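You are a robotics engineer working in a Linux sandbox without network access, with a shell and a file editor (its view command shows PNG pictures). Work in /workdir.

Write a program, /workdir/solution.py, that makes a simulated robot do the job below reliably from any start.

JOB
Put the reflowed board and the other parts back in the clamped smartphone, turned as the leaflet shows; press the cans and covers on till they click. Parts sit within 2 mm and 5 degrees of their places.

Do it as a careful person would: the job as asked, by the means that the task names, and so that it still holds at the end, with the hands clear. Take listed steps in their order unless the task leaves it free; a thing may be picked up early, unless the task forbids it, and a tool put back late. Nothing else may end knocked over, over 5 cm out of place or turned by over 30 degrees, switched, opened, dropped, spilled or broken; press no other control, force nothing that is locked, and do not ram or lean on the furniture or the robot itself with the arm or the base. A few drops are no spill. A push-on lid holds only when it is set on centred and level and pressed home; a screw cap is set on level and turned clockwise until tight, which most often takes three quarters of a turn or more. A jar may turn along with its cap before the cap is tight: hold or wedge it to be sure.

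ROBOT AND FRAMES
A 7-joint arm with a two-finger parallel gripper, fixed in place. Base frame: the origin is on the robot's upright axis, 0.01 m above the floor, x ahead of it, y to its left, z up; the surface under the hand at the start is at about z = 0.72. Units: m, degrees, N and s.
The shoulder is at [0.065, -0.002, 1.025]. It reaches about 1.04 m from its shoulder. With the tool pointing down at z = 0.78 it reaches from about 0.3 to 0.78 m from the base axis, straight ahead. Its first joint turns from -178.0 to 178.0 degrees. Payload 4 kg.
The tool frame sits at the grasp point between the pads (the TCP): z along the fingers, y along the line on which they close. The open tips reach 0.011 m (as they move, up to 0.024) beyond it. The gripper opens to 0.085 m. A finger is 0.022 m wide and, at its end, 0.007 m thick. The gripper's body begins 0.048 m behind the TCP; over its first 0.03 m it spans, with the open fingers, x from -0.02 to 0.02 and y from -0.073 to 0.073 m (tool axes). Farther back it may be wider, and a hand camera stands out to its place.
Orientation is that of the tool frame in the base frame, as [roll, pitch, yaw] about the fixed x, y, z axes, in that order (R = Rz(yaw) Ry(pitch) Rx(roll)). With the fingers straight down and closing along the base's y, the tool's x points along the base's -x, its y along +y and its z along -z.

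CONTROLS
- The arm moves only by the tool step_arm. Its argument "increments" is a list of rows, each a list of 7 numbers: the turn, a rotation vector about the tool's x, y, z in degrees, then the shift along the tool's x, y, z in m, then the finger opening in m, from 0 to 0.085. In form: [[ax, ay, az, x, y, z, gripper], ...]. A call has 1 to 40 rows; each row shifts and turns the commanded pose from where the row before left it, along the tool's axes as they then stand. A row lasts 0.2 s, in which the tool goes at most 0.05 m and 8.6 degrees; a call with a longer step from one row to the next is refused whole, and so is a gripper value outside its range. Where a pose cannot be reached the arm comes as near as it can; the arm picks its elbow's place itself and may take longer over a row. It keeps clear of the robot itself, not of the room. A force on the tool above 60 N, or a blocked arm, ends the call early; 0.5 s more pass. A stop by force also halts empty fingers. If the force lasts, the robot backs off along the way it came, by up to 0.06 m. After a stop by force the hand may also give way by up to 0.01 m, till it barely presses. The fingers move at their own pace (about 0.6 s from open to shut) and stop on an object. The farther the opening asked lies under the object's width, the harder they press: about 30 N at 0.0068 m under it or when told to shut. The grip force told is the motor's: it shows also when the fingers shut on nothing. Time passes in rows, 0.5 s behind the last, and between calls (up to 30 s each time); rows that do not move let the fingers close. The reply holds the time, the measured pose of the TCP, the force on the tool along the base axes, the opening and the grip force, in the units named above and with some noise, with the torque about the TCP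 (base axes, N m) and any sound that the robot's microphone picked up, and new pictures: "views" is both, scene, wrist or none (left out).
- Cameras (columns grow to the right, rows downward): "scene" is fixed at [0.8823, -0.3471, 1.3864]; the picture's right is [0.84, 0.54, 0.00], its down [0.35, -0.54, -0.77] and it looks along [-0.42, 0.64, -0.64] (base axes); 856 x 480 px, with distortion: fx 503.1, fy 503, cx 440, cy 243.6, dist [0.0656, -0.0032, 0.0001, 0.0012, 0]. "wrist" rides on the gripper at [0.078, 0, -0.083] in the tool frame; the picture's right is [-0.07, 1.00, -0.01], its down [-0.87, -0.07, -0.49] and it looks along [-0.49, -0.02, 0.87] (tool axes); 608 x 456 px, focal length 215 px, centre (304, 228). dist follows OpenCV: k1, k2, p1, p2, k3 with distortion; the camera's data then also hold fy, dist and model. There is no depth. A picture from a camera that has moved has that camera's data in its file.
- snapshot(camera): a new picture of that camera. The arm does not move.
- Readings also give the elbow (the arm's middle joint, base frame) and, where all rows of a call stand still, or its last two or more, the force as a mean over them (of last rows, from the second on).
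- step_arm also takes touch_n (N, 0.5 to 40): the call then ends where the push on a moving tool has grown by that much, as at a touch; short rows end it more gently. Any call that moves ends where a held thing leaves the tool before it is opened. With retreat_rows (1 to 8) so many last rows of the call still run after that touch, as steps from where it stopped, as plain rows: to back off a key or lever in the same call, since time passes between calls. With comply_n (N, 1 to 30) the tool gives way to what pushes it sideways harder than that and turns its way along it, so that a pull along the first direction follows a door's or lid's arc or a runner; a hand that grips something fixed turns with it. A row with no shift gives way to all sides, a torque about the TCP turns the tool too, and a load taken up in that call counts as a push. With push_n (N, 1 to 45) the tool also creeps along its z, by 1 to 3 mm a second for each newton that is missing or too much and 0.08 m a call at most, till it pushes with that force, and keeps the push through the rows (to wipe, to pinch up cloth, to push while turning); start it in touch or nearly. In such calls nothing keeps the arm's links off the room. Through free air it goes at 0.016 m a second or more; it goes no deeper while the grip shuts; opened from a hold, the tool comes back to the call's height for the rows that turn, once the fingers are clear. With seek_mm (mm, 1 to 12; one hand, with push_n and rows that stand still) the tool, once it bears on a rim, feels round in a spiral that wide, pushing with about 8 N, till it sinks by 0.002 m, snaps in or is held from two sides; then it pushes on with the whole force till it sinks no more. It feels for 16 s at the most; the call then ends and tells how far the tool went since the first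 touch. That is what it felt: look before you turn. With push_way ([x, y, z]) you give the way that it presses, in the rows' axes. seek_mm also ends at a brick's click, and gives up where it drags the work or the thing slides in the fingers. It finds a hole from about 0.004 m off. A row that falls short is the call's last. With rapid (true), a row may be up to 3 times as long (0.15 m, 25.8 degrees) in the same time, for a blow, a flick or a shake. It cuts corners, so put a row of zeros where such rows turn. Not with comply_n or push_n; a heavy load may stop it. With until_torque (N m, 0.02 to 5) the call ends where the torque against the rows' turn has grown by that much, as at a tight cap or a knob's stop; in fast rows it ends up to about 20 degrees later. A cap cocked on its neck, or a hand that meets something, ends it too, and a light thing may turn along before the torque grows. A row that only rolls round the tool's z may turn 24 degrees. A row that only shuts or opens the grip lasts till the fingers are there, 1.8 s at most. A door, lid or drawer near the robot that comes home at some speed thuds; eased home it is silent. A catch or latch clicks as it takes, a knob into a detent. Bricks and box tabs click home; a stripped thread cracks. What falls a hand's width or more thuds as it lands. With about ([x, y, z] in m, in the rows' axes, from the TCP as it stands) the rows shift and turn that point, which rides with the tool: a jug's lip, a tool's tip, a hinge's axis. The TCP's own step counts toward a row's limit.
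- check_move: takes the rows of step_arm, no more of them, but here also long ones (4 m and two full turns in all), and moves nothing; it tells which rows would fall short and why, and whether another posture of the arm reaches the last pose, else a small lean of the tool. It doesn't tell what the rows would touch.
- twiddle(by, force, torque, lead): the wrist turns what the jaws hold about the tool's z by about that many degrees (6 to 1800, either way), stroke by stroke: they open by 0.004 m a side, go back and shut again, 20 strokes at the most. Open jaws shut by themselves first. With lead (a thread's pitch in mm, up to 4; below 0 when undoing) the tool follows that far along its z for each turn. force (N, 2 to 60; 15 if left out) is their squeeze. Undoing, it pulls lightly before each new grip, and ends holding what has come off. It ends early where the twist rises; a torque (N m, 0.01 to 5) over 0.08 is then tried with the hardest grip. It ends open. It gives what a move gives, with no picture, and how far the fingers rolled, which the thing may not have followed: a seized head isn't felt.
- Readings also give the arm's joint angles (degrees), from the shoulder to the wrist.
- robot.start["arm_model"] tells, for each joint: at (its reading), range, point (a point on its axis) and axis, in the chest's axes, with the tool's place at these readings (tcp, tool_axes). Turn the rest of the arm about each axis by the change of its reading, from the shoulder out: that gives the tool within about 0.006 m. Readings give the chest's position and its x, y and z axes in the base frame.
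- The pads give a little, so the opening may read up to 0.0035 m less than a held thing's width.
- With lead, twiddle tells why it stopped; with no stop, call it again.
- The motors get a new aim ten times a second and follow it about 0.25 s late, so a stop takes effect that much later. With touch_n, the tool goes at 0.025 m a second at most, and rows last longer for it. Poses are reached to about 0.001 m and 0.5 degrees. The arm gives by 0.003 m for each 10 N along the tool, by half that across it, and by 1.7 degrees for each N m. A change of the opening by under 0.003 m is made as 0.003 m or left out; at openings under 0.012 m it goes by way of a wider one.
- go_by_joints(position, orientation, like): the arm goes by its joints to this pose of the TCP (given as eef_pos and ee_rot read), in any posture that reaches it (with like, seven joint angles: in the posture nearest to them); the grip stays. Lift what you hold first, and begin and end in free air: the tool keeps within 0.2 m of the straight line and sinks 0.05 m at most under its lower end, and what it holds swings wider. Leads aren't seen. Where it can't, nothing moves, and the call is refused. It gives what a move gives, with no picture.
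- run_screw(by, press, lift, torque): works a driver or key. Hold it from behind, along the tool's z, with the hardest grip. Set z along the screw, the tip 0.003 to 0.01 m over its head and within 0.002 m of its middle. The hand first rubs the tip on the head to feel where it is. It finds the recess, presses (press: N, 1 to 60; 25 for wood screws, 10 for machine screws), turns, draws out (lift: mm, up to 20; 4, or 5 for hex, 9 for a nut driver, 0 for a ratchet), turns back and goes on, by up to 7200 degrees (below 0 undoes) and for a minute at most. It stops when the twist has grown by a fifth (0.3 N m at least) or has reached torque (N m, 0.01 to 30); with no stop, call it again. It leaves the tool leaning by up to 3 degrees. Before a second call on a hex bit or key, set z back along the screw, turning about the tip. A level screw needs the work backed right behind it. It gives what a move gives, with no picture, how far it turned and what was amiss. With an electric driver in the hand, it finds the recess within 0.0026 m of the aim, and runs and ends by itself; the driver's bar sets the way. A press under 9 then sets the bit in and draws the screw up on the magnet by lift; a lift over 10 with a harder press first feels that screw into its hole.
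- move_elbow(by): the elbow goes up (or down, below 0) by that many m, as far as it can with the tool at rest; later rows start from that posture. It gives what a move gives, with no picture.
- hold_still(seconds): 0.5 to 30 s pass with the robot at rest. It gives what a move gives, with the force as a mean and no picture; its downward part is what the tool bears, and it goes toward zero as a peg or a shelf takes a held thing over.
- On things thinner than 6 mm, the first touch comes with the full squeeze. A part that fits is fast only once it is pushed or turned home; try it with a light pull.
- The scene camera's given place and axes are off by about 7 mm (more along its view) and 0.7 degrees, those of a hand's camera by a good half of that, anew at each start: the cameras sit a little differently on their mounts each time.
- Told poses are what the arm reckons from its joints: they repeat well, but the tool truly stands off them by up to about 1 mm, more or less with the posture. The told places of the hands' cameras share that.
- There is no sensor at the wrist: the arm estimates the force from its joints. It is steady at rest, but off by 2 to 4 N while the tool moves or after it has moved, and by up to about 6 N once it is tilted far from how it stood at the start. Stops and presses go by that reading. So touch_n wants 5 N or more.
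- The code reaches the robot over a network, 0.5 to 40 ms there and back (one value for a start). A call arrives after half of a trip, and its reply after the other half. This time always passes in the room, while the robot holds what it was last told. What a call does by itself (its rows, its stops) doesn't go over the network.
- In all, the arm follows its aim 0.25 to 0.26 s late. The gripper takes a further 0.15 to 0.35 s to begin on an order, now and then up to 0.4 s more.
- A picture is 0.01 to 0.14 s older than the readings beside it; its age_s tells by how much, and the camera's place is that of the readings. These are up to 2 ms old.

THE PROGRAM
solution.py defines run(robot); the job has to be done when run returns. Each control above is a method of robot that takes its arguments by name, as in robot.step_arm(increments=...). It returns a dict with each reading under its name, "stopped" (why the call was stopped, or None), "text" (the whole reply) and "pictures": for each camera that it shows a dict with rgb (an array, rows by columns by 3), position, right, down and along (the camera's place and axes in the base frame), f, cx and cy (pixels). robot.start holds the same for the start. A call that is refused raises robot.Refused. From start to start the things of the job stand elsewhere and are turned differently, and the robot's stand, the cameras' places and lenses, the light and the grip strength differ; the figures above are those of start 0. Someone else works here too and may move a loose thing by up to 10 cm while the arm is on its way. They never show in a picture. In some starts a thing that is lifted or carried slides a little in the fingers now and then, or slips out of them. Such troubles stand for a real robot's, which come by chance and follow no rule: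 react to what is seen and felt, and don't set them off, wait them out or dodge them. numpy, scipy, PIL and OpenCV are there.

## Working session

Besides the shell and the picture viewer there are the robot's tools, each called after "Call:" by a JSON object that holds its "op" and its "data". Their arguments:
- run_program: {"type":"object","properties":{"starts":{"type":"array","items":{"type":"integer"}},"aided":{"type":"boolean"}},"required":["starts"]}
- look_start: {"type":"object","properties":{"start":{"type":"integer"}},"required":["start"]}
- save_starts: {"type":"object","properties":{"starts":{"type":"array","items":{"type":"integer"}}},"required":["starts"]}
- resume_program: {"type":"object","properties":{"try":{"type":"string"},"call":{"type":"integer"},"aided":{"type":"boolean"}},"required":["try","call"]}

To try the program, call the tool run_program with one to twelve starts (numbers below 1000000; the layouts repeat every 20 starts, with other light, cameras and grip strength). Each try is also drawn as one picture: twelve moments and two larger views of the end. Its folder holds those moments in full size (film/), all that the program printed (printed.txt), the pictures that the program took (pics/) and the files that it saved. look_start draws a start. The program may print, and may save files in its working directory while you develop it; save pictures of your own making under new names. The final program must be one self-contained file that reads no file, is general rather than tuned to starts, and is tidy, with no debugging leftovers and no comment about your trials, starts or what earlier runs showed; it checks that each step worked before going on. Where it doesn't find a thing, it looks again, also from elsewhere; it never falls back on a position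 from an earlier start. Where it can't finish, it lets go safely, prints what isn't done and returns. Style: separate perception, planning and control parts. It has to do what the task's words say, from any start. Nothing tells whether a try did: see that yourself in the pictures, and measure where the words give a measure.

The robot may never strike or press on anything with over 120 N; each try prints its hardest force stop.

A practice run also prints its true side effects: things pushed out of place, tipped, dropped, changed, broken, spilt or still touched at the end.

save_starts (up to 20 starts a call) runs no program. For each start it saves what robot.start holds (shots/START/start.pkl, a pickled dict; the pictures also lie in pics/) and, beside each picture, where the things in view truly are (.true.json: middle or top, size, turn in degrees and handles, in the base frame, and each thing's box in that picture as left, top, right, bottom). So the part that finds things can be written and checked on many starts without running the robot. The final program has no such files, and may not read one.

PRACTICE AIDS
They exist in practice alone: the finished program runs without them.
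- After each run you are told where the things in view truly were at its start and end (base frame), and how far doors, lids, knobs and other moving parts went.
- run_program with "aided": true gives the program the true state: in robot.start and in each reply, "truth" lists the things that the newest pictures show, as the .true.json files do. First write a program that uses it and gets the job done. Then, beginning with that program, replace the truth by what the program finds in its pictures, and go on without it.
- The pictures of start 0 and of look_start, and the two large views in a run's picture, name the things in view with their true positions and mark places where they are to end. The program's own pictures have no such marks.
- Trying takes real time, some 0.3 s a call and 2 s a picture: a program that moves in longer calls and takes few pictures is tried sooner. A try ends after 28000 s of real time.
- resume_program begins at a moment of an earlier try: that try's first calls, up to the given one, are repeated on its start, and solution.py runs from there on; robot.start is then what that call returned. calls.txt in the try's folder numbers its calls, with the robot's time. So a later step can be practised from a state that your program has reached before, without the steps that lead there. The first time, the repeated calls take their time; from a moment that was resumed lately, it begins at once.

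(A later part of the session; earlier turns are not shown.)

Call:
{"op": "run_program", "data": {"starts": [11], "aided": true}}

```text
start 11: the program ran to its end; ended at 547 s after 504 calls; force stops 1, the hardest at 60 N; side effects: none; picture: runs/015_start11/film.png
truly, at the start (base frame, m): reflowed main board middle [0.411, 0.389, 0.736], turned -78.0 degrees; main camera middle [0.352, 0.358, 0.738], turned -100.0 degrees; wide camera middle [0.34, 0.41, 0.737], turned -42.0 degrees; macro camera middle [0.267, 0.453, 0.737], turned 95.0 degrees; earpiece middle [0.256, 0.501, 0.736], turned -69.0 degrees; coin motor middle [0.324, 0.463, 0.736], turned 122.0 degrees; audio jack middle [0.28, 0.398, 0.737], turned 9.0 degrees; loudspeaker middle [0.289, 0.345, 0.737], turned -62.0 degrees; port board middle [0.224, 0.336, 0.737], turned 100.0 degrees; phone battery middle [0.665, 0.164, 0.737], turned 105.0 degrees; card tray middle [0.507, 0.054, 0.735], turned -58.0 degrees; large shield can middle [0.392, 0.452, 0.734], turned 106.0 degrees; small shield can middle [0.377, 0.516, 0.734], turned 17.0 degrees; board cover middle [0.579, 0.103, 0.734], turned 124.0 degrees; lower cover middle [0.201, 0.424, 0.734], turned -74.0 degrees; back cover middle [0.539, -0.063, 0.73], turned -40.0 degrees
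truly, at the end (base frame, m): reflowed main board middle [0.519, 0.272, 0.751], turned -51.0 degrees; main camera middle [0.514, 0.312, 0.753], turned -141.0 degrees; wide camera middle [0.503, 0.302, 0.752], turned -51.0 degrees; loudspeaker middle [0.449, 0.197, 0.751], turned -51.0 degrees; port board middle [0.224, 0.336, 0.737], turned 100.0 degrees; phone battery middle [0.665, 0.164, 0.737], turned 105.0 degrees; card tray middle [0.507, 0.054, 0.735], turned -58.0 degrees; small shield can middle [0.516, 0.287, 0.753], turned -50.0 degrees; board cover middle [0.579, 0.103, 0.734], turned 124.0 degrees; lower cover middle [0.201, 0.424, 0.734], turned -74.0 degrees; back cover middle [0.539, -0.063, 0.73], turned -40.0 degrees; blue parts board middle [0.629, 0.063, 0.728], turned -55.0 degrees; blue parts board middle [0.294, 0.429, 0.728], turned -77.0 degrees; leaflet middle [0.711, 0.399, 0.851], turned -53.0 degrees
43  0.87  0.2   0.1   0.3   0.06] [-1.5  1.1  0.2] stopped in row 12: the force on the tool passed its limit at 60 N (the readings are from after the stop); the commanded pose is now the measured one
    aim [-0.45  0.87 -2.9 ] is [ 0.43  1.67 -0.5   0.   -0.    0.16] F [0.4 0.5 5.8] 0.0
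    aim [-0.46  0.88 -6.  ] is [ 0.45  2.05 -0.7   0.2  -0.1   0.16] F [ 0.5 -0.9  8.8] 0.0
    aim [-0.48  0.88 -9.1 ] is [ 0.45  2.05 -0.8   0.2  -0.1   0.16] F [ 0.3 -3.4 14.1] 0.0
    aim [ -0.5    0.89 -12.2 ] is [ 0.52  2.13 -0.9   0.2  -0.1   0.16] F [ 0.2 -5.2 19.2] 0.0
  pressed [-0.3  -0.39  0.01  0.09 -0.01 -0.18] 0.89 123
  call 440
loudspeaker at [288.98 344.53 733.83  -0.14   0.09 -61.54] 0.8740458015267175 262
  settle 0 [-0.29  0.23 -0.36 -0.   -0.1  -0.27]
  gripped 0.1 17.8 [-1.2  1.4  1.1] [-0.09 -0.05  0.    0.   -0.    0.4 ]
  held [0.29 0.   0.36 0.   0.1  0.27] [0.22 0.06 0.35 0.04 0.12 0.21] 0.67 64 0.1 17.8
  hover [0.28 0.28 0.34 0.03 0.13 0.14] 0.7 64 phone [ 0.24  0.16 -0.03  0.    0.   -0.04] 0.77 314 16.5
  settle 20 [ 0.14 -0.18 -0.61  0.1   0.    0.22]
  call 477
    aim [0.57 0.79 2.29] is [ 0.58  0.5   2.21  0.13  0.13 -0.35] F [0.1 0.3 0.3] 16.5
    aim [0.57 0.79 1.29] is [ 0.3   0.47  1.11  0.13  0.13 -0.35] F [-0.9 -0.7  0.7] 16.5
    aim [0.57 0.79 0.29] is [ 0.29  0.61  0.91  0.13  0.13 -0.35] F [-1.6 -0.8  2.1] 16.5
    aim [ 0.57  0.79 -0.71] is [ 0.22  0.53  0.81  0.13  0.13 -0.35] F [-1.7 -1.1  3.3] 16.5
  open 18.4 [-1.2  0.4  4.4]
  after [ 0.15  0.17 -0.   -0.12  0.02  0.14] 1.0 58
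    aim [ 0.   -0.05  0.95] is [-0.14  0.4   0.67  0.    0.1  -0.22] F [-1.6  0.3  0.6] 3.2
    aim [ 0.   -0.05 -1.15] is [-0.16  0.54 -0.43  0.    0.1  -0.22] F [-0.9  0.5  1.5] 2.7
    aim [ 0.   -0.05 -3.25] is [ 0.14  1.14 -0.73  0.3  -0.   -0.22] F [-1.9 -0.4  6.6] 0.0
    aim [ 0.   -0.05 -5.35] is [ 0.14  1.14 -0.73  0.3  -0.   -0.22] F [-2.1 -0.9  8.6] 0.0
    aim [ 0.   -0.05 -7.45] is [ 0.14  1.14 -0.83  0.3  -0.   -0.22] F [-2.4 -1.9 12.7] 0.0
    aim [ 0.   -0.05 -9.55] is [ 0.14  1.14 -0.93  0.3  -0.   -0.22] F [-2.6 -3.5 18.7] 0.0
    rubbed [ 0.56  0.3  -0.73  0.1  -0.   -0.22] [-1.4  0.   6.1]
    aim [ 0.   -0.05 -5.55] is [ 0.5   0.27 -0.83  0.2  -0.   -0.22] F [-0.4 -2.  11.6] 0.0
    aim [ 0.   -0.05 -8.65] is [ 0.56  0.35 -0.93  0.2  -0.   -0.22] F [-1.6 -4.4 18.3] 0.0
    aim [  0.    -0.05 -11.75] is [ 0.55  0.32 -0.93  0.3  -0.1  -0.22] F [-1.1 -5.4 24.3] 0.0
  pressed [-0.06 -0.23 -0.01 -0.11  0.01 -0.55] 1.0 58
  call 504
```

```bash
cd /workdir && head -n -24 runs/015_start11/printed.txt | sed 's/aim \[ *[-0-9.]* *[-0-9.]* */aim [/; s/  */ /g'
```

```text
reflowed main board at [411.36 388.39 734.71 -0.29 0. -78.5 ] 0.9088050314465409 954
 settle 2 [ 0.08 -0.01 0.36 -0.2 -0.1 0.09]
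 gripped -0.14 17.7 [-1.5 -0.3 1.5] [ 0.12 -0.08 -0. 0.1 -0. 0. ]
 held [-0.08 0.07 -0.36 0.2 0.1 -0.09] [ 0.09 0.19 -0.39 -0.09 -0.36 -0.13] 0.84 472 -0.14 17.9
 hover [ 0.23 0.21 -0.38 -0.06 -0.31 -0.1 ] 0.77 472 phone [ 0.07 0.2 -0.01 0. 0. -0.1 ] 0.7 214 44.3
 settle 6 [ 0.11 0.02 0.21 0.3 -0. -0.14]
 call 28
 aim [2.39] is [-0.02 0.47 3.29 -0.31 0.14 0.24] F [-1.3 -0.8 1.7] 44.3
 open 46.699999999999996 [-1.3 -0.1 1.6]
 after [ 0.28 -0.26 0.15 -0.16 0.09 -0. ] 0.97 469
 aim [0.93] is [-0.39 0.05 0.73 -0. 0.2 0.24] F [1. 0.3 1.6] 3.2
 aim [-1.17] is [-0.15 0.55 -0.27 0.1 0.2 0.14] F [ 0.5 -1. 5.9] 3.2
 aim [-3.27] is [ 0.2 0.85 -0.67 0.1 -0.3 0.14] F [0.1 0.1 6.5] 0.0
 aim [-5.37] is [ 0.2 0.86 -0.77 0.1 0. 0.14] F [-0.3 -0.2 9.2] 0.0
 aim [-7.47] is [-0.02 0.91 -1.07 0.1 0. 0.14] F [-0.7 -1.3 12.8] 0.0
 aim [-9.57] is [ 0.04 1.03 -1.07 0.2 0. 0.14] F [-0.9 -2.5 16.4] 0.0
 rubbed [ 0.11 0.19 -0.87 -0.1 -0. 0.14] [-1.4 -1.3 7.2]
 aim [-5.67] is [ 0.41 0.07 -0.77 -0.1 -0. 0.14] F [-0.3 -3.8 12. ] 0.0
 aim [-8.77] is [ 0.41 0.12 -0.97 -0. 0. 0.14] F [-0.5 -5.7 17.3] 0.0
 aim [-11.87] is [ 0.41 0.12 -1.07 -0. 0. 0.14] F [-0.7 -7.5 22.6] 0.0
 pressed [-0.21 0.15 0.07 -0.1 0.1 -0.01] 0.98 469
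 call 52
small shield can at [377.42 515.23 732.54 -0.28 -0.03 17.17] 1.0 194
 settle 2 [ 0.17 -0.02 0.17 0. 0.1 -0.27]
 gripped -0.24 18.7 [-1.2 0.4 0.9] [ 0.03 -0.1 0. -0. -0. 0.3 ]
 held [-0.17 0. -0.17 -0. -0.1 0.27] [-0.23 0.09 -0.18 0. -0.26 0.28] 0.61 36 -0.24 18.4
 hover [ 0.22 0.19 -0.16 0.02 -0.27 0.23] 0.32 38 phone [ 0.18 0.23 -0.01 0. 0. -0.03] 0.75 202 13.2
 settle 39 [-0.01 0.27 -0.13 0.1 0. 0.03]
 call 111
 aim [1.98] is [ 0.24 0.27 2.43 -0.27 0.02 -0.26] F [-1. -0.4 2. ] 13.2
 aim [0.98] is [ 0.31 0.35 2.23 -0.27 0.02 -0.26] F [-1. -0.6 3.5] 13.2
 open 15.100000000000001 [-0.2 -0.5 3.6]
 after [-0.18 -0.9 0.09 -0.04 0.04 2.16] 1.0 113
 aim [0.91] is [-0.05 -0.18 0.86 -0.1 0. -0.03] F [-2.4 0.3 0. ] 0.0
 aim [-1.19] is [ 0.06 0.16 0.46 -0. -0. -0.03] F [-1.9 0.2 2.8] 0.0
 aim [-3.29] is [ 0.37 0.73 0.26 0.1 -0. -0.03] F [-2.1 -0.8 6.4] 0.0
 aim [-5.39] is [ 0.32 0.98 0.06 0.2 -0.1 -0.03] F [-2.3 -0.9 10.3] 0.0
 aim [-7.49] is [ 0.26 1.12 -0.04 0.2 -0. -0.03] F [-2.5 -1.7 12.9] 0.0
 rubbed [ 0.38 0.33 0.26 -0. -0.1 -0.03] [-1.1 0.8 4.6]
 aim [-4.59] is [ 0.3 0.66 0.06 0.1 -0. -0.03] F [-2. -2.5 9.3] 0.0
 aim [-7.69] is [ 0.27 0.72 -0.14 0.1 -0.1 -0.03] F [-1.5 -3.7 14.3] 0.0
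 aim [-10.79] is [ 0.02 0.41 -1.24 0.1 -0.1 -0.03] F [-2.2 -5.2 19. ] 0.0 heard: snap
 pressed [ 0.28 0.06 -0.01 0.12 0.01 0.61] 1.0 113
 call 135
large shield can at [392.38 451.6 732.91 -0.49 0.37 106.09] 1.0 224
 settle 1 [-0.19 0.16 -0.06 -0.1 -0.2 0.11]
 gripped 0.11 18.2 [-0.8 0.6 1. ] [0. 0. 0. 0. 0. 0.]
 held [ 0.19 0.04 0.06 0.1 0.2 -0.11] [ 0.33 -0.08 0.02 -0.31 -0.91 0.33] 0.96 56 0.11 17.9
 hover [ 0.65 -0.09 0.03 -0.31 -0.93 0.39] 0.15 40 phone [ 0.29 0.09 -0.04 0. 0. -0.02] 0.78 369 24.8
 settle 39 [-2.84 -0.18 1.5 -0. -0.3 -0.26]
 call 193
 aim [0.86] is [-2.35 0.68 1.2 -0.31 1.23 -0.14] F [-0.6 -0.4 3.1] 24.8
 aim [-0.14] is [-2.35 0.68 1.1 -0.31 1.23 -0.14] F [-0.7 -1.1 5.1] 24.8
 open 29.7 [-0.6 0.4 1. ]
 after [-0.65 -0.69 0.06 0. -0.03 0.05] 0.55 114
 aim [0.95] is [-1.71 0.4 0.59 -0.1 0.3 0.26] F [-0.9 0.3 0.8] 3.2
 aim [-1.15] is [-1.57 0.46 -1.11 -0. 0.3 0.26] F [ 0.3 -0.5 1.6] 3.2
 aim [-3.25] is [-1.35 1.22 -1.41 0.4 0. 0.26] F [-0.7 -1.1 7.5] 0.0
 aim [-5.35] is [-1.41 1.14 -1.51 0.4 0. 0.26] F [-1.1 -2.1 9.2] 0.0
 aim [-7.45] is [-1.36 1.13 -1.71 -0.1 -0. 0.26] F [-1.1 -2.9 13.3] 0.0
 aim [-9.55] is [-1.36 1.17 -1.81 0. 0. 0.26] F [-1.9 -3.1 15.7] 0.0
 rubbed [-1.13 0.78 -1.61 -0. 0.2 0.36] [-1. 0. 6.8]
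 aim [-6.45] is [-1.13 0.82 -1.71 0.1 0.2 0.36] F [-1. -2.4 11.5] 0.0
 aim [-9.55] is [-1.13 0.82 -1.81 0.1 0.2 0.36] F [-1.3 -4.2 16.9] 0.0
 aim [-12.65] is [-1.06 0.9 -1.91 0.1 0.2 0.36] F [-1.7 -6.2 22.6] 0.0
 pressed [-0.94 0.65 -0.03 0. -0.01 0.05] 0.47 113
 call 218
macro camera at [266.76 452.77 734.18 -0.03 0.05 94.37] 0.8430232558139535 172
 settle 0 [ 0.11 0.13 -0.18 0. -0.1 0.07]
 gripped -0.09 21.9 [-0.5 0.7 0.3] [ 0.1 0.01 -0.2 0. 0. 0. ]
 held [-0.11 0. 0.18 -0. 0.1 -0.07] [-0.28 0.2 0.17 0.02 0.1 -0.07] 0.7 50 -0.09 21.6
 hover [-0.09 0.21 0.17 0.03 0.08 -0.07] 0.13 30 phone [ 0.19 0.04 -0.07 0. 0. -0.02] 0.79 547 6.5
 settle 39 [-3.92 -1.51 -0.43 0.1 -0.3 -0.36]
 call 275
 aim [1.77] is [-3.47 2.19 1.43 0.12 0.22 0.43] F [-0.7 -0.2 0.5] 6.5
 aim [0.77] is [-3.47 2.19 0.43 0.12 0.22 0.43] F [-0.8 -0. 0.4] 6.5
 aim [-0.23] is [-3.43 2.19 0.43 0.12 0.12 0.43] F [-0.9 -0.4 2.3] 6.5
 aim [-1.23] is [-3.5 2.26 0.43 0.12 0.12 0.43] F [-1. -1. 4.5] 6.5
 open 11.1 [-0.2 0.8 0.5]
 after [ 0.8 0.09 -0.02 -0.01 0.01 -0.11] 0.46 78
 aim [0.86] is [-2.3 0.68 0.62 -0. 0.2 0.36] F [-1.8 -1.5 0.7] 4.3
 aim [-1.24] is [-2.19 0.98 -1.68 -0. 0.2 0.36] F [-1.8 -0.5 1.7] 4.3
 aim [-3.34] is [-2.03 0.85 -3.18 -0. 0.2 0.36] F [-0.9 0.6 2. ] 4.3
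 aim [-5.44] is [-2.03 0.85 -3.18 -0. 0.2 0.36] F [-1. -0.4 5.1] 4.9
 aim [-7.54] is [-2. 0.99 -3.18 -0. 0.1 0.36] F [-1.1 -1.5 8.9] 4.9
 aim [-9.64] is [-2.07 1.06 -3.18 -0. 0.1 0.36] F [-1.3 -2.9 12.5] 4.9
 aim [-11.74] is [-2.07 1.06 -3.18 -0. 0.1 0.36] F [-1.4 -4.1 16.2] 4.9
 rubbed [-2.73 -0.05 -3.58 -0.1 0.2 0.36] [-1.6 -1. 5.7]
 aim [-7.74] is [-2.73 -0.05 -3.58 -0.1 0.2 0.36] F [-0.4 -2.9 9.2] 4.3
 aim [-10.84] is [-2.77 0.15 -3.58 -0.1 0.1 0.36] F [-0.7 -5.3 16.2] 4.9
 aim [-13.94] is [-2.68 4.31 -3.38 0.5 0. 0.36] F [-1.4 0.2 18.5] 4.1
 pressed [ 0.79 0.01 0.02 -0. 0.01 0.3 ] 0.44 75
 call 303
wide camera at [339.95 409.64 733.51 0.02 -0.04 -42.27] 0.8564814814814815 216
 settle 0 [ 0.15 -0.15 -0.31 0.1 -0. -0.16]
 gripped -0.01 17.4 [-1.4 1.3 0.8] [ 0.07 0.07 -0.1 0. 0. 0. ]
 held [-0.15 -0.05 0.3 -0.1 0. 0.16] [-0.26 -0.06 0.3 -0.09 -0.02 0.14] 0.67 70 -0.01 17.4
 hover [-0.48 0.26 0.3 -0.06 0. 0.17] 0.64 69 phone [ 0.48 0.15 -0. 0. 0. -0.05] 0.67 183 11.1
 settle 39 [-0.14 0.21 -0.37 0.1 -0.1 -0.09]
 call 360
 aim [2.2 ] is [-0.03 -0.41 1.97 -0.1 0.04 -0.08] F [-0.5 0.3 1.1] 11.1
 aim [1.2 ] is [-0.12 -0.21 1.07 -0.1 0.04 -0.08] F [-0.8 -0. 0.4] 11.1
 aim [0.2 ] is [-0.17 -0.43 -0.03 -0.1 0.04 -0.08] F [-1.4 -0.1 0.9] 11.1
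 aim [-0.8 ] is [-0.17 -0.43 -0.03 -0.1 0.04 -0.08] F [-1.4 -0.8 2.7] 11.1
 aim [-1.8 ] is [-0.17 -0.43 -0.03 -0.1 0.04 -0.08] F [-1.4 -1.3 4.8] 11.1
 open 13.2 [-1.9 1.7 1.9]
 after [ 0.16 -0.25 0.06 0.08 -0.02 -0.42] 0.86 100
 aim [0.86] is [ 0.1 0.1 1.03 -0.1 0.1 0.09] F [-0.8 0.5 -0.2] 4.9
 aim [-1.24] is [ 0.14 0.46 -0.17 -0.1 0.1 0.09] F [-0.8 0.5 2.5] 4.9
 aim [-3.34] is [ 0.02 1. -0.38 -0. 0.1 0.09] F [-0.2 -0.5 5.8] 0.0
 aim [-5.44] is [ 0.09 1.04 -0.37 0.2 0.1 0.09] F [-0.5 -0.4 8.9] 0.0
 aim [-7.54] is [ 0.09 1.04 -0.47 0.2 0.1 0.09] F [-0.5 -1.6 12.2] 0.0
 rubbed [ 1.17 -0.19 -0.37 0.1 -0.1 -0.01] [ 1.1 -0.6 1.1] stopped in row 19: the held thing left the tool; the commanded pose is now the measured one
 aim [-3.47] is [ 1.14 0.14 -0.57 0.2 -0.1 -0.01] F [ 1. -1.3 5.5] 4.1
 aim [-6.57] is [ 1.14 0.14 -0.67 0.2 -0.1 -0.01] F [ 0.9 -3.3 10.7] 4.1
 aim [-9.67] is [ 0.59 0.22 -0.57 0.3 -0. -0.01] F [ 0. -5.2 15.8] 2.7
 pressed [-0.17 0.21 0.02 0.05 -0.02 0.54] 0.84 99
 call 387
main camera at [351.73 356.9 733.73 0.11 -0.04 -9.96] 0.8633093525179856 278
 settle 3 [-0.02 -0.12 -0.14 -0.2 0. -0.16]
 gripped -0.25 19.1 [0.3 0.8 0.5] [0. 0. 0. 0. 0. 0.]
 held [ 0.02 0.09 0.14 0.2 -0. 0.16] [0.11 0.14 0.16 0.17 0.27 0.19] 0.75 96 -0.25 19.9
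 hover [-0.03 -0.11 0.17 0.13 0.35 0.29] 0.61 95 phone [-0.06 0.47 -0.01 0. 0. -0.02] 0.61 131 13.5
 settle 7 [-0.17 0.08 -0.24 -0.1 0.2 -0.06]
 call 414
 aim [1.84] is [-0.97 1.13 1.84 0.55 0.03 -0.23] F [-0.3 -0.7 0.2] 13.5
 aim [0.84] is [-0.89 1.07 1.74 0.55 0.03 -0.23] F [-0.4 -1.5 2.2] 13.5
 open 15.9 [-0.7 -0.3 1.5]
 after [ 0.01 -0.22 0.03 0.12 -0.02 0.79] 0.93 124
 aim [0.9 ] is [ 0.06 -0.52 0.7 0.1 -0.1 0.06] F [-2. -0.1 1.6] 4.1
 aim [-1.2 ] is [ 0.14 0.25 -0.3 0.2 -0.1 0.06] F [-1.2 0.3 4.7] 3.5
 aim [-3.3 ] is [ 0. 0.93 -0.6 0.3 -0.1 0.06] F [-1.4 -0.6 6.8] 0.0
 aim [-5.4 ] is [ 0.06 1. -0.7 0.3 -0.1 0.16] F [-2.2 -1.8 10.5] 0.0
 aim [-7.5 ] is [ 0.06 1.06 -0.8 0.4 -0.1 0.16] F [-2.2 -3.2 14. ] 0.0
 aim [-9.6 ] is [-0.08 1.04 -0.7 0.4 -0.1 0.16] F [-2.4 -4.4 17.3] 0.0
 rubbed [-0.43 0.87 0.2 0.1 0.3 0.06] [-1.5 1.1 0.2] stopped in row 12: the force on the tool passed its limit at 60 N (the readings are from after the stop); the commanded pose is now the measured one
 aim [-2.9 ] is [ 0.43 1.67 -0.5 0. -0. 0.16] F [0.4 0.5 5.8] 0.0
 aim [-6. ] is [ 0.45 2.05 -0.7 0.2 -0.1 0.16] F [ 0.5 -0.9 8.8] 0.0
 aim [-9.1 ] is [ 0.45 2.05 -0.8 0.2 -0.1 0.16] F [ 0.3 -3.4 14.1] 0.0
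 aim [-12.2 ] is [ 0.52 2.13 -0.9 0.2 -0.1 0.16] F [ 0.2 -5.2 19.2] 0.0
 pressed [-0.3 -0.39 0.01 0.09 -0.01 -0.18] 0.89 123
 call 440
loudspeaker at [288.98 344.53 733.83 -0.14 0.09 -61.54] 0.8740458015267175 262
```

```bash
cd /workdir && ls src dev runs && wc -l src/* dev/*
```

```text
dev:
ba0.py
base.py
dbg.py
exp1.py
exp2.py
exp3.py
exp4.py
exp5.py
exp6.py
exp7.py
exp8.py
lib.py
man.py
shapefit.py
vis.py

runs:
002_start1
003_start1
004_start1
005_start1
006_start1
007_start11
008_start11
009_start11
010_start11
011_start11
012_start11
013_start11
014_start11
015_start11

src:
00_head.py
10_shapes.py
15_parts.py
20_view.py
25_edges.py
40_arm.py
   86 src/00_head.py
   99 src/10_shapes.py
  123 src/15_parts.py
   38 src/20_view.py
  116 src/25_edges.py
  144 src/40_arm.py
   69 dev/ba0.py
   55 dev/base.py
   16 dev/dbg.py
   45 dev/exp1.py
   23 dev/exp2.py
   18 dev/exp3.py
   22 dev/exp4.py
   15 dev/exp5.py
   19 dev/exp6.py
   13 dev/exp7.py
   19 dev/exp8.py
   43 dev/lib.py
   96 dev/man.py
   76 dev/shapefit.py
   40 dev/vis.py
 1175 total
```

```bash
cd /workdir && cat src/00_head.py src/10_shapes.py src/15_parts.py
```

```text
"""Reassemble the clamped smartphone.

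Lengths are millimetres and angles degrees; poses are 4 x 4 matrices in the base frame.
The file has four parts: shapes, perception, control and planning.
"""
import copy
import itertools
from dataclasses import dataclass, field

import cv2
import numpy as np
from scipy.optimize import least_squares
from scipy.spatial.transform import Rotation


# =============================================================================================
# Geometry helpers
# =============================================================================================

X, Y, Z = np.eye(3)


def rot(vector):
    return cv2.Rodrigues(np.radians(np.asarray(vector, float)))[0]


def rotvec(matrix):
    return np.degrees(Rotation.from_matrix(matrix[:3, :3]).as_rotvec())


def pose(position=(0, 0, 0), rotation=np.eye(3)):
    T = np.eye(4)
    T[:3, :3], T[:3, 3] = rotation, position
    return T


def shift(x=0.0, y=0.0, z=0.0):
    return pose((x, y, z))


def turn(x=0.0, y=0.0, z=0.0):
    return pose(rotation=rot((x, y, z)))


def inv(T):
    return pose(-T[:3, :3].T @ T[:3, 3], T[:3, :3].T)


def apply(T, points):
    return np.asarray(points, float) @ T[:3, :3].T + T[:3, 3]


def unit(vectors):
    return vectors / (np.linalg.norm(vectors, axis=-1, keepdims=True) + 1e-12)


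def norm(vector):
    return float(np.linalg.norm(vector))


def wrap(angle, period=360.0):
    return (angle + period / 2) % period - period / 2


def bearing(vector):
    return float(np.degrees(np.arctan2(vector[1], vector[0])))


def yaw_of(T):
    return bearing((T[0, 0] + T[1, 1], T[1, 0] - T[0, 1]))


def tilt_of(T):
    return float(np.degrees(np.arccos(np.clip(T[2, 2], -1, 1))))


def between(A, B, share):
    """The pose that share of the way from A to B."""
    return pose(A[:3, 3] + share * (B[:3, 3] - A[:3, 3]), A[:3, :3] @ rot(share * rotvec(inv(A) @ B)))


def hand_down(position, heading):
    """Tool pose with the fingers down and its x axis, the camera's side, toward the heading."""
    return pose(position, rot(Z * heading) @ np.diag([1.0, -1.0, -1.0]))


# =============================================================================================
# Shapes: solids made of upright prisms
# =============================================================================================

PAINTS = {
    "unknown": (0, 0, 0), "hidden": (0, 0, 0), "black": (45, 45, 45), "silver": (170, 170, 170),
    "white": (200, 200, 200), "lens": (35, 35, 85), "blue": (50, 75, 135), "green": (45, 90, 60),
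    "yellow": (180, 150, 45), "orange": (185, 100, 40), "red": (165, 45, 15),
}
PAINT = {name: index for index, name in enumerate(PAINTS)}
UNKNOWN, HIDDEN = PAINT["unknown"], PAINT["hidden"]
COLOURS = np.array(list(PAINTS.values()), float)
METALS = ("silver", "yellow", "orange")


class Prism:
    """A convex outline between two heights. A hollow prism is cut out of those before it."""

    def __init__(self, outline, heights, paint, side=None, hollow=False):
        self.outline, (self.low, self.high), self.hollow = np.array(outline, float), heights, hollow
        self.paint = PAINT[paint]
        self.side = PAINT[side or ("unknown" if paint in METALS else paint)]  # metal sides mirror the room
        along = unit(np.roll(self.outline, -1, 0) - self.outline)
        walls = np.column_stack([along[:, 1], -along[:, 0], np.zeros(len(along))])
        self.normals = np.vstack([Z, -Z, walls])
        self.offsets = np.r_[self.high, -self.low, (walls[:, :2] * self.outline).sum(1)]

    def cut(self, origin, rays):
        """Where rays enter and leave, and whether that is by the top and by the bottom."""
        slope = self.normals @ rays.T + 1e-12
        reach = (self.offsets - self.normals @ origin)[:, None] / slope
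        enter, leave = np.where(slope < 0, reach, -1e9).max(0), np.where(slope > 0, reach, 1e9).min(0)
        return enter, leave, enter == reach[0], leave == reach[1]

    def rim(self, spacing):
        """Points along the upper and the lower outline, and their tangents."""
        sides = np.roll(self.outline, -1, 0) - self.outline
        ends = np.cumsum(np.linalg.norm(sides, axis=1))
        count = max(8, int(ends[-1] / spacing))
        way = (np.arange(count) + 0.5) * ends[-1] / count
        which = np.searchsorted(ends, way)
        along = unit(sides)[which]
        flat = self.outline[which] + sides[which] - (ends[which] - way)[:, None] * along
        points = np.vstack([np.insert(flat, 2, height, 1) for height in (self.high, self.low)])
        tangents = np.tile(np.insert(along, 2, 0, 1), (2, 1))
        keep = slice(count if self.high - self.low < 0.25 else None)
        return points[keep], tangents[keep]


def box(centre, size, heights, paint, radius=0.0, **options):
    outline = []
    for quarter, sign in enumerate([(1, 1), (-1, 1), (-1, -1), (1, -1)]):
        pivot = np.add(centre, np.multiply(sign, np.divide(size, 2) - radius))
        angles = np.radians(90 * quarter + np.linspace(0, 90, 5 if radius else 1))
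        outline.extend(pivot + radius * np.column_stack([np.cos(angles), np.sin(angles)]))
    return Prism(outline, heights, paint, **options)


def disc(centre, diameter, heights, paint, **options):
    angles = np.radians(np.arange(0, 360, 18))
    return Prism(centre + diameter / 2 * np.column_stack([np.cos(angles), np.sin(angles)]), heights, paint, **options)


@dataclass
class Body:
    """Prisms at a pose and a scale."""
    prisms: list
    pose: np.ndarray
    scale: float = 1.0

    def moved(self, T):
        return Body(self.prisms, T, self.scale)

    def to_base(self, points):
        return apply(self.pose, self.scale * np.asarray(points, float))

    def cast(self, origin, rays):
        """Distance to the body and its paint along unit rays."""
        origin, rays = apply(inv(self.pose), origin) / self.scale, rays @ self.pose[:3, :3]
        depth, paint = np.full(len(rays), np.inf), np.full(len(rays), UNKNOWN)
        side = paint.copy()
        for prism in self.prisms:
            enter, leave, by_top, by_floor = prism.cut(origin, rays)
            if prism.hollow:
                hit = (enter < depth + 1e-3) & (depth < leave)
                depth[hit], paint[hit] = leave[hit], np.where(by_floor, prism.paint, side)[hit]
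            else:
                hit = (enter > 0) & (enter < leave) & (enter < depth + 1e-3)
                depth[hit], paint[hit], side[hit] = enter[hit], np.where(by_top, prism.paint, prism.side)[hit], prism.side
        return depth * self.scale, paint


def cast(bodies, origin, rays):
    """Distance, paint and number of the first body that each ray meets."""
    depth, paint = map(np.array, zip(*[body.cast(origin, rays) for body in bodies]))
    first, each = depth.argmin(0), np.arange(len(rays))
    return depth[first, each], paint[first, each], np.where(np.isfinite(depth.min(0)), first, -1)


# =============================================================================================
# Shapes: the phone, its parts and the fingers, at nominal size
#
# The phone's frame has y toward the camera end and z = 0 on top of the chassis. A part's frame
# lies in the middle of its foot, turned as the leaflet shows it in the phone.
# =============================================================================================

POCKET_DEPTH = 1.9
PLAY = 0.5
FINGER_WIDTH, FINGER_THICKNESS = 22.0, 7.0


@dataclass(eq=False)
class Part:
    name: str
    kind: str          # "pocket", "can", "cover", "tray" or "back": how it is fitted
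    seat: tuple        # its place in the phone's frame
    size: tuple        # length, width and height of the block that the fingers take
    symmetry: int      # how many turns of it are alike
    prisms: list
    handle: tuple = (0.0, 0.0)  # middle of that block

    @property
    def height(self):
        return max(prism.high for prism in self.prisms)


def label(centre, size, height, paint):
    return box(centre, size, (height, height + 0.02), paint)


def spot(centre, diameter, height, paint):
    return disc(centre, diameter, (height, height + 0.02), paint)


def block(name, place, size, paint, symmetry, *details):
    return Part(name, "pocket", (*place, -POCKET_DEPTH), size, symmetry,
                [box((0, 0), size[:2], (0, size[2]), paint), *details])


def camera(name, place, width, height, paint):
    return block(name, place, (width, width, height), paint, 4,
                 disc((0, 0), 0.76 * width, (height, height + 0.75), "black"),
                 spot((0, 0), 0.4 * width, height + 0.75, "lens"))


def fence(centre, size):
    return [box(centre, size, (2.2, 3.3), "silver"),
            box(centre, np.subtract(size, 2), (2.2, 3.3), "green", side="unknown", hollow=True)]


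def can(name, place, fence_size):
    size = (*np.add(fence_size, 1.7), 1.8)
    holes = [spot(np.multiply(fence_size, corner) / 4, 0.8, 1.8, "black") for corner in itertools.product((-1, 1), (-1, 1))]
    return Part(name, "can", (*place, 0.4), size, 2, [box((0, 0), size[:2], (0, 1.8), "silver"), *holes])


def cover(name, place, size, patch, paint):
    lips = [box((0, side * (size[1] - 1) / 2), (size[0], 1), (0, 2.2), "black") for side in (-1, 1)]
    return Part(name, "cover", (*place, 0.0), (*size, 3.0), 2,
                [box((0, 0), size, (2.2, 3), "black"), *lips, label((0, 0), patch, 3, paint)])


def back_cover():
    prisms = [box((0, 0), (66, 140), (0, 6.4), "blue", radius=6), box((-22.5, 46), (16, 42), (6.4, 7.4), "black", radius=4)]
    for y, diameter in ((59, 11), (44.5, 9), (31.5, 7)):
        prisms += [spot((-22.5, y), diameter, 7.4, "white"), spot((-22.5, y), 0.64 * diameter, 7.42, "lens")]
    return Part("back cover", "back", (0, 0, 0), (66, 140, 6.4), 1, prisms)


PARTS = [  # in the leaflet's order
    Part("reflowed main board", "pocket", (8.5, 38.5, -POCKET_DEPTH), (42, 35, 2.2), 1,
         [box((0, 0), (42, 35), (1, 2.2), "green"), *fence((6.5, 1), (22, 24)), *fence((-13, 7), (11, 14)),
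          box((-13, -11), (11.3, 4.1), (2.2, 2.9), "white", side="unknown")]),
    can("small shield can", (-4.5, 45.5), (11, 14)),
    can("large shield can", (15, 39.5), (22, 24)),
    camera("macro camera", (-22.5, 31.5), 8.5, 4.3, "orange"),
    camera("wide camera", (-22.5, 44.5), 10.5, 4.7, "yellow"),
    camera("main camera", (-22.5, 59), 13, 5.3, "silver"),
    block("earpiece", (17, 62.8), (13, 6.5, 3.7), "silver", 2, label((0, 0), (9, 3), 3.7, "black")),
    camera("selfie camera", (0, 62.8), 7, 3.3, "black"),
    block("audio jack", (-26, -58.5), (7, 14, 4.1), "black", 1, box((0, -5), (7.1, 4.1), (0, 4.2), "white")),
    Part("port board", "pocket", (-10, -57.5, -POCKET_DEPTH), (8.7, 7, 3.7), 1,
         [box((0, 0), (21, 16), (0, 1.2), "blue"), box((0, -4.3), (8.7, 7), (1.2, 3.7), "silver")], (0, -4.3)),
    block("loudspeaker", (21.8, -57.5), (15.5, 16, 4.3), "black", 1, label((0, -3), (12.3, 8.2), 4.3, "silver")),
    Part("coin motor", "pocket", (7.2, -57.5, -POCKET_DEPTH), (9, 9, 3.6), 24,
         [disc((0, 0), 9, (0, 3.6), "silver"), spot((0, 0), 6.4, 3.6, "blue")]),
    block("phone battery", (0, -13.8), (56, 64, 4.5), "black", 1, label((0, 28.1), (56, 7.8), 4.5, "orange")),
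    cover("lower cover", (-4.4, -57.5), (34, 19.5), (22.2, 5.2), "silver"),
    cover("board cover", (8.5, 38.5), (45, 38), (30, 22), "orange"),
    Part("card tray", "tray", (20, 36.1, -4.0), (26, 15, 1.3), 1,
         [box((0, 0), (26, 15), (0, 1.3), "silver"), box((13.9, 0), (1.8, 17.5), (-0.5, 2.1), "blue"),
          label((-0.5, 0), (7, 6), 1.3, "yellow")]),
    back_cover(),
]


def chassis():
    prisms = [box((0, 0), (66, 140), (-6, 0), "black", radius=6, side="unknown")]
    prisms.append(box((0, 0), (62, 136), (-3, 0), "black"))
    for part in PARTS:
        if part.kind == "pocket":
            size = np.ptp(part.prisms[0].outline, axis=0) + PLAY
            prisms.append(box(part.seat[:2], size, (0.25 - POCKET_DEPTH, 0), "white", hollow=True))
    return prisms


def tip_length(gap):
    """How far the fingertips reach beyond the tool point."""
    return float(np.interp(gap, (6, 18, 27, 36, 45, 54, 60, 66, 72, 78, 85),
                           (24.3, 24.0, 23.6, 22.9, 21.6, 20.0, 18.7, 17.3, 15.5, 13.6, 10.8)))


def fingers(tool, gap):
    """A generous hull of the fingers, for telling what they hide."""
    tip, prisms = tip_length(gap), []
    for side in (-1, 1):
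        prisms.append(box((0, side * (gap / 2 + 3.6)), (23.5, 8), (tip - 38, tip + 0.5), "hidden"))
        prisms.append(box((0, side * (gap / 2 + 7)), (20, 13), (tip - 38, tip - 3), "hidden"))
        prisms.append(box((0, side * (gap / 2 + 24)), (36, 50), (-60, tip - 33), "hidden"))
    return Body([*prisms, box((0, 0), (60, 150), (-80, -40), "hidden")], tool)
```

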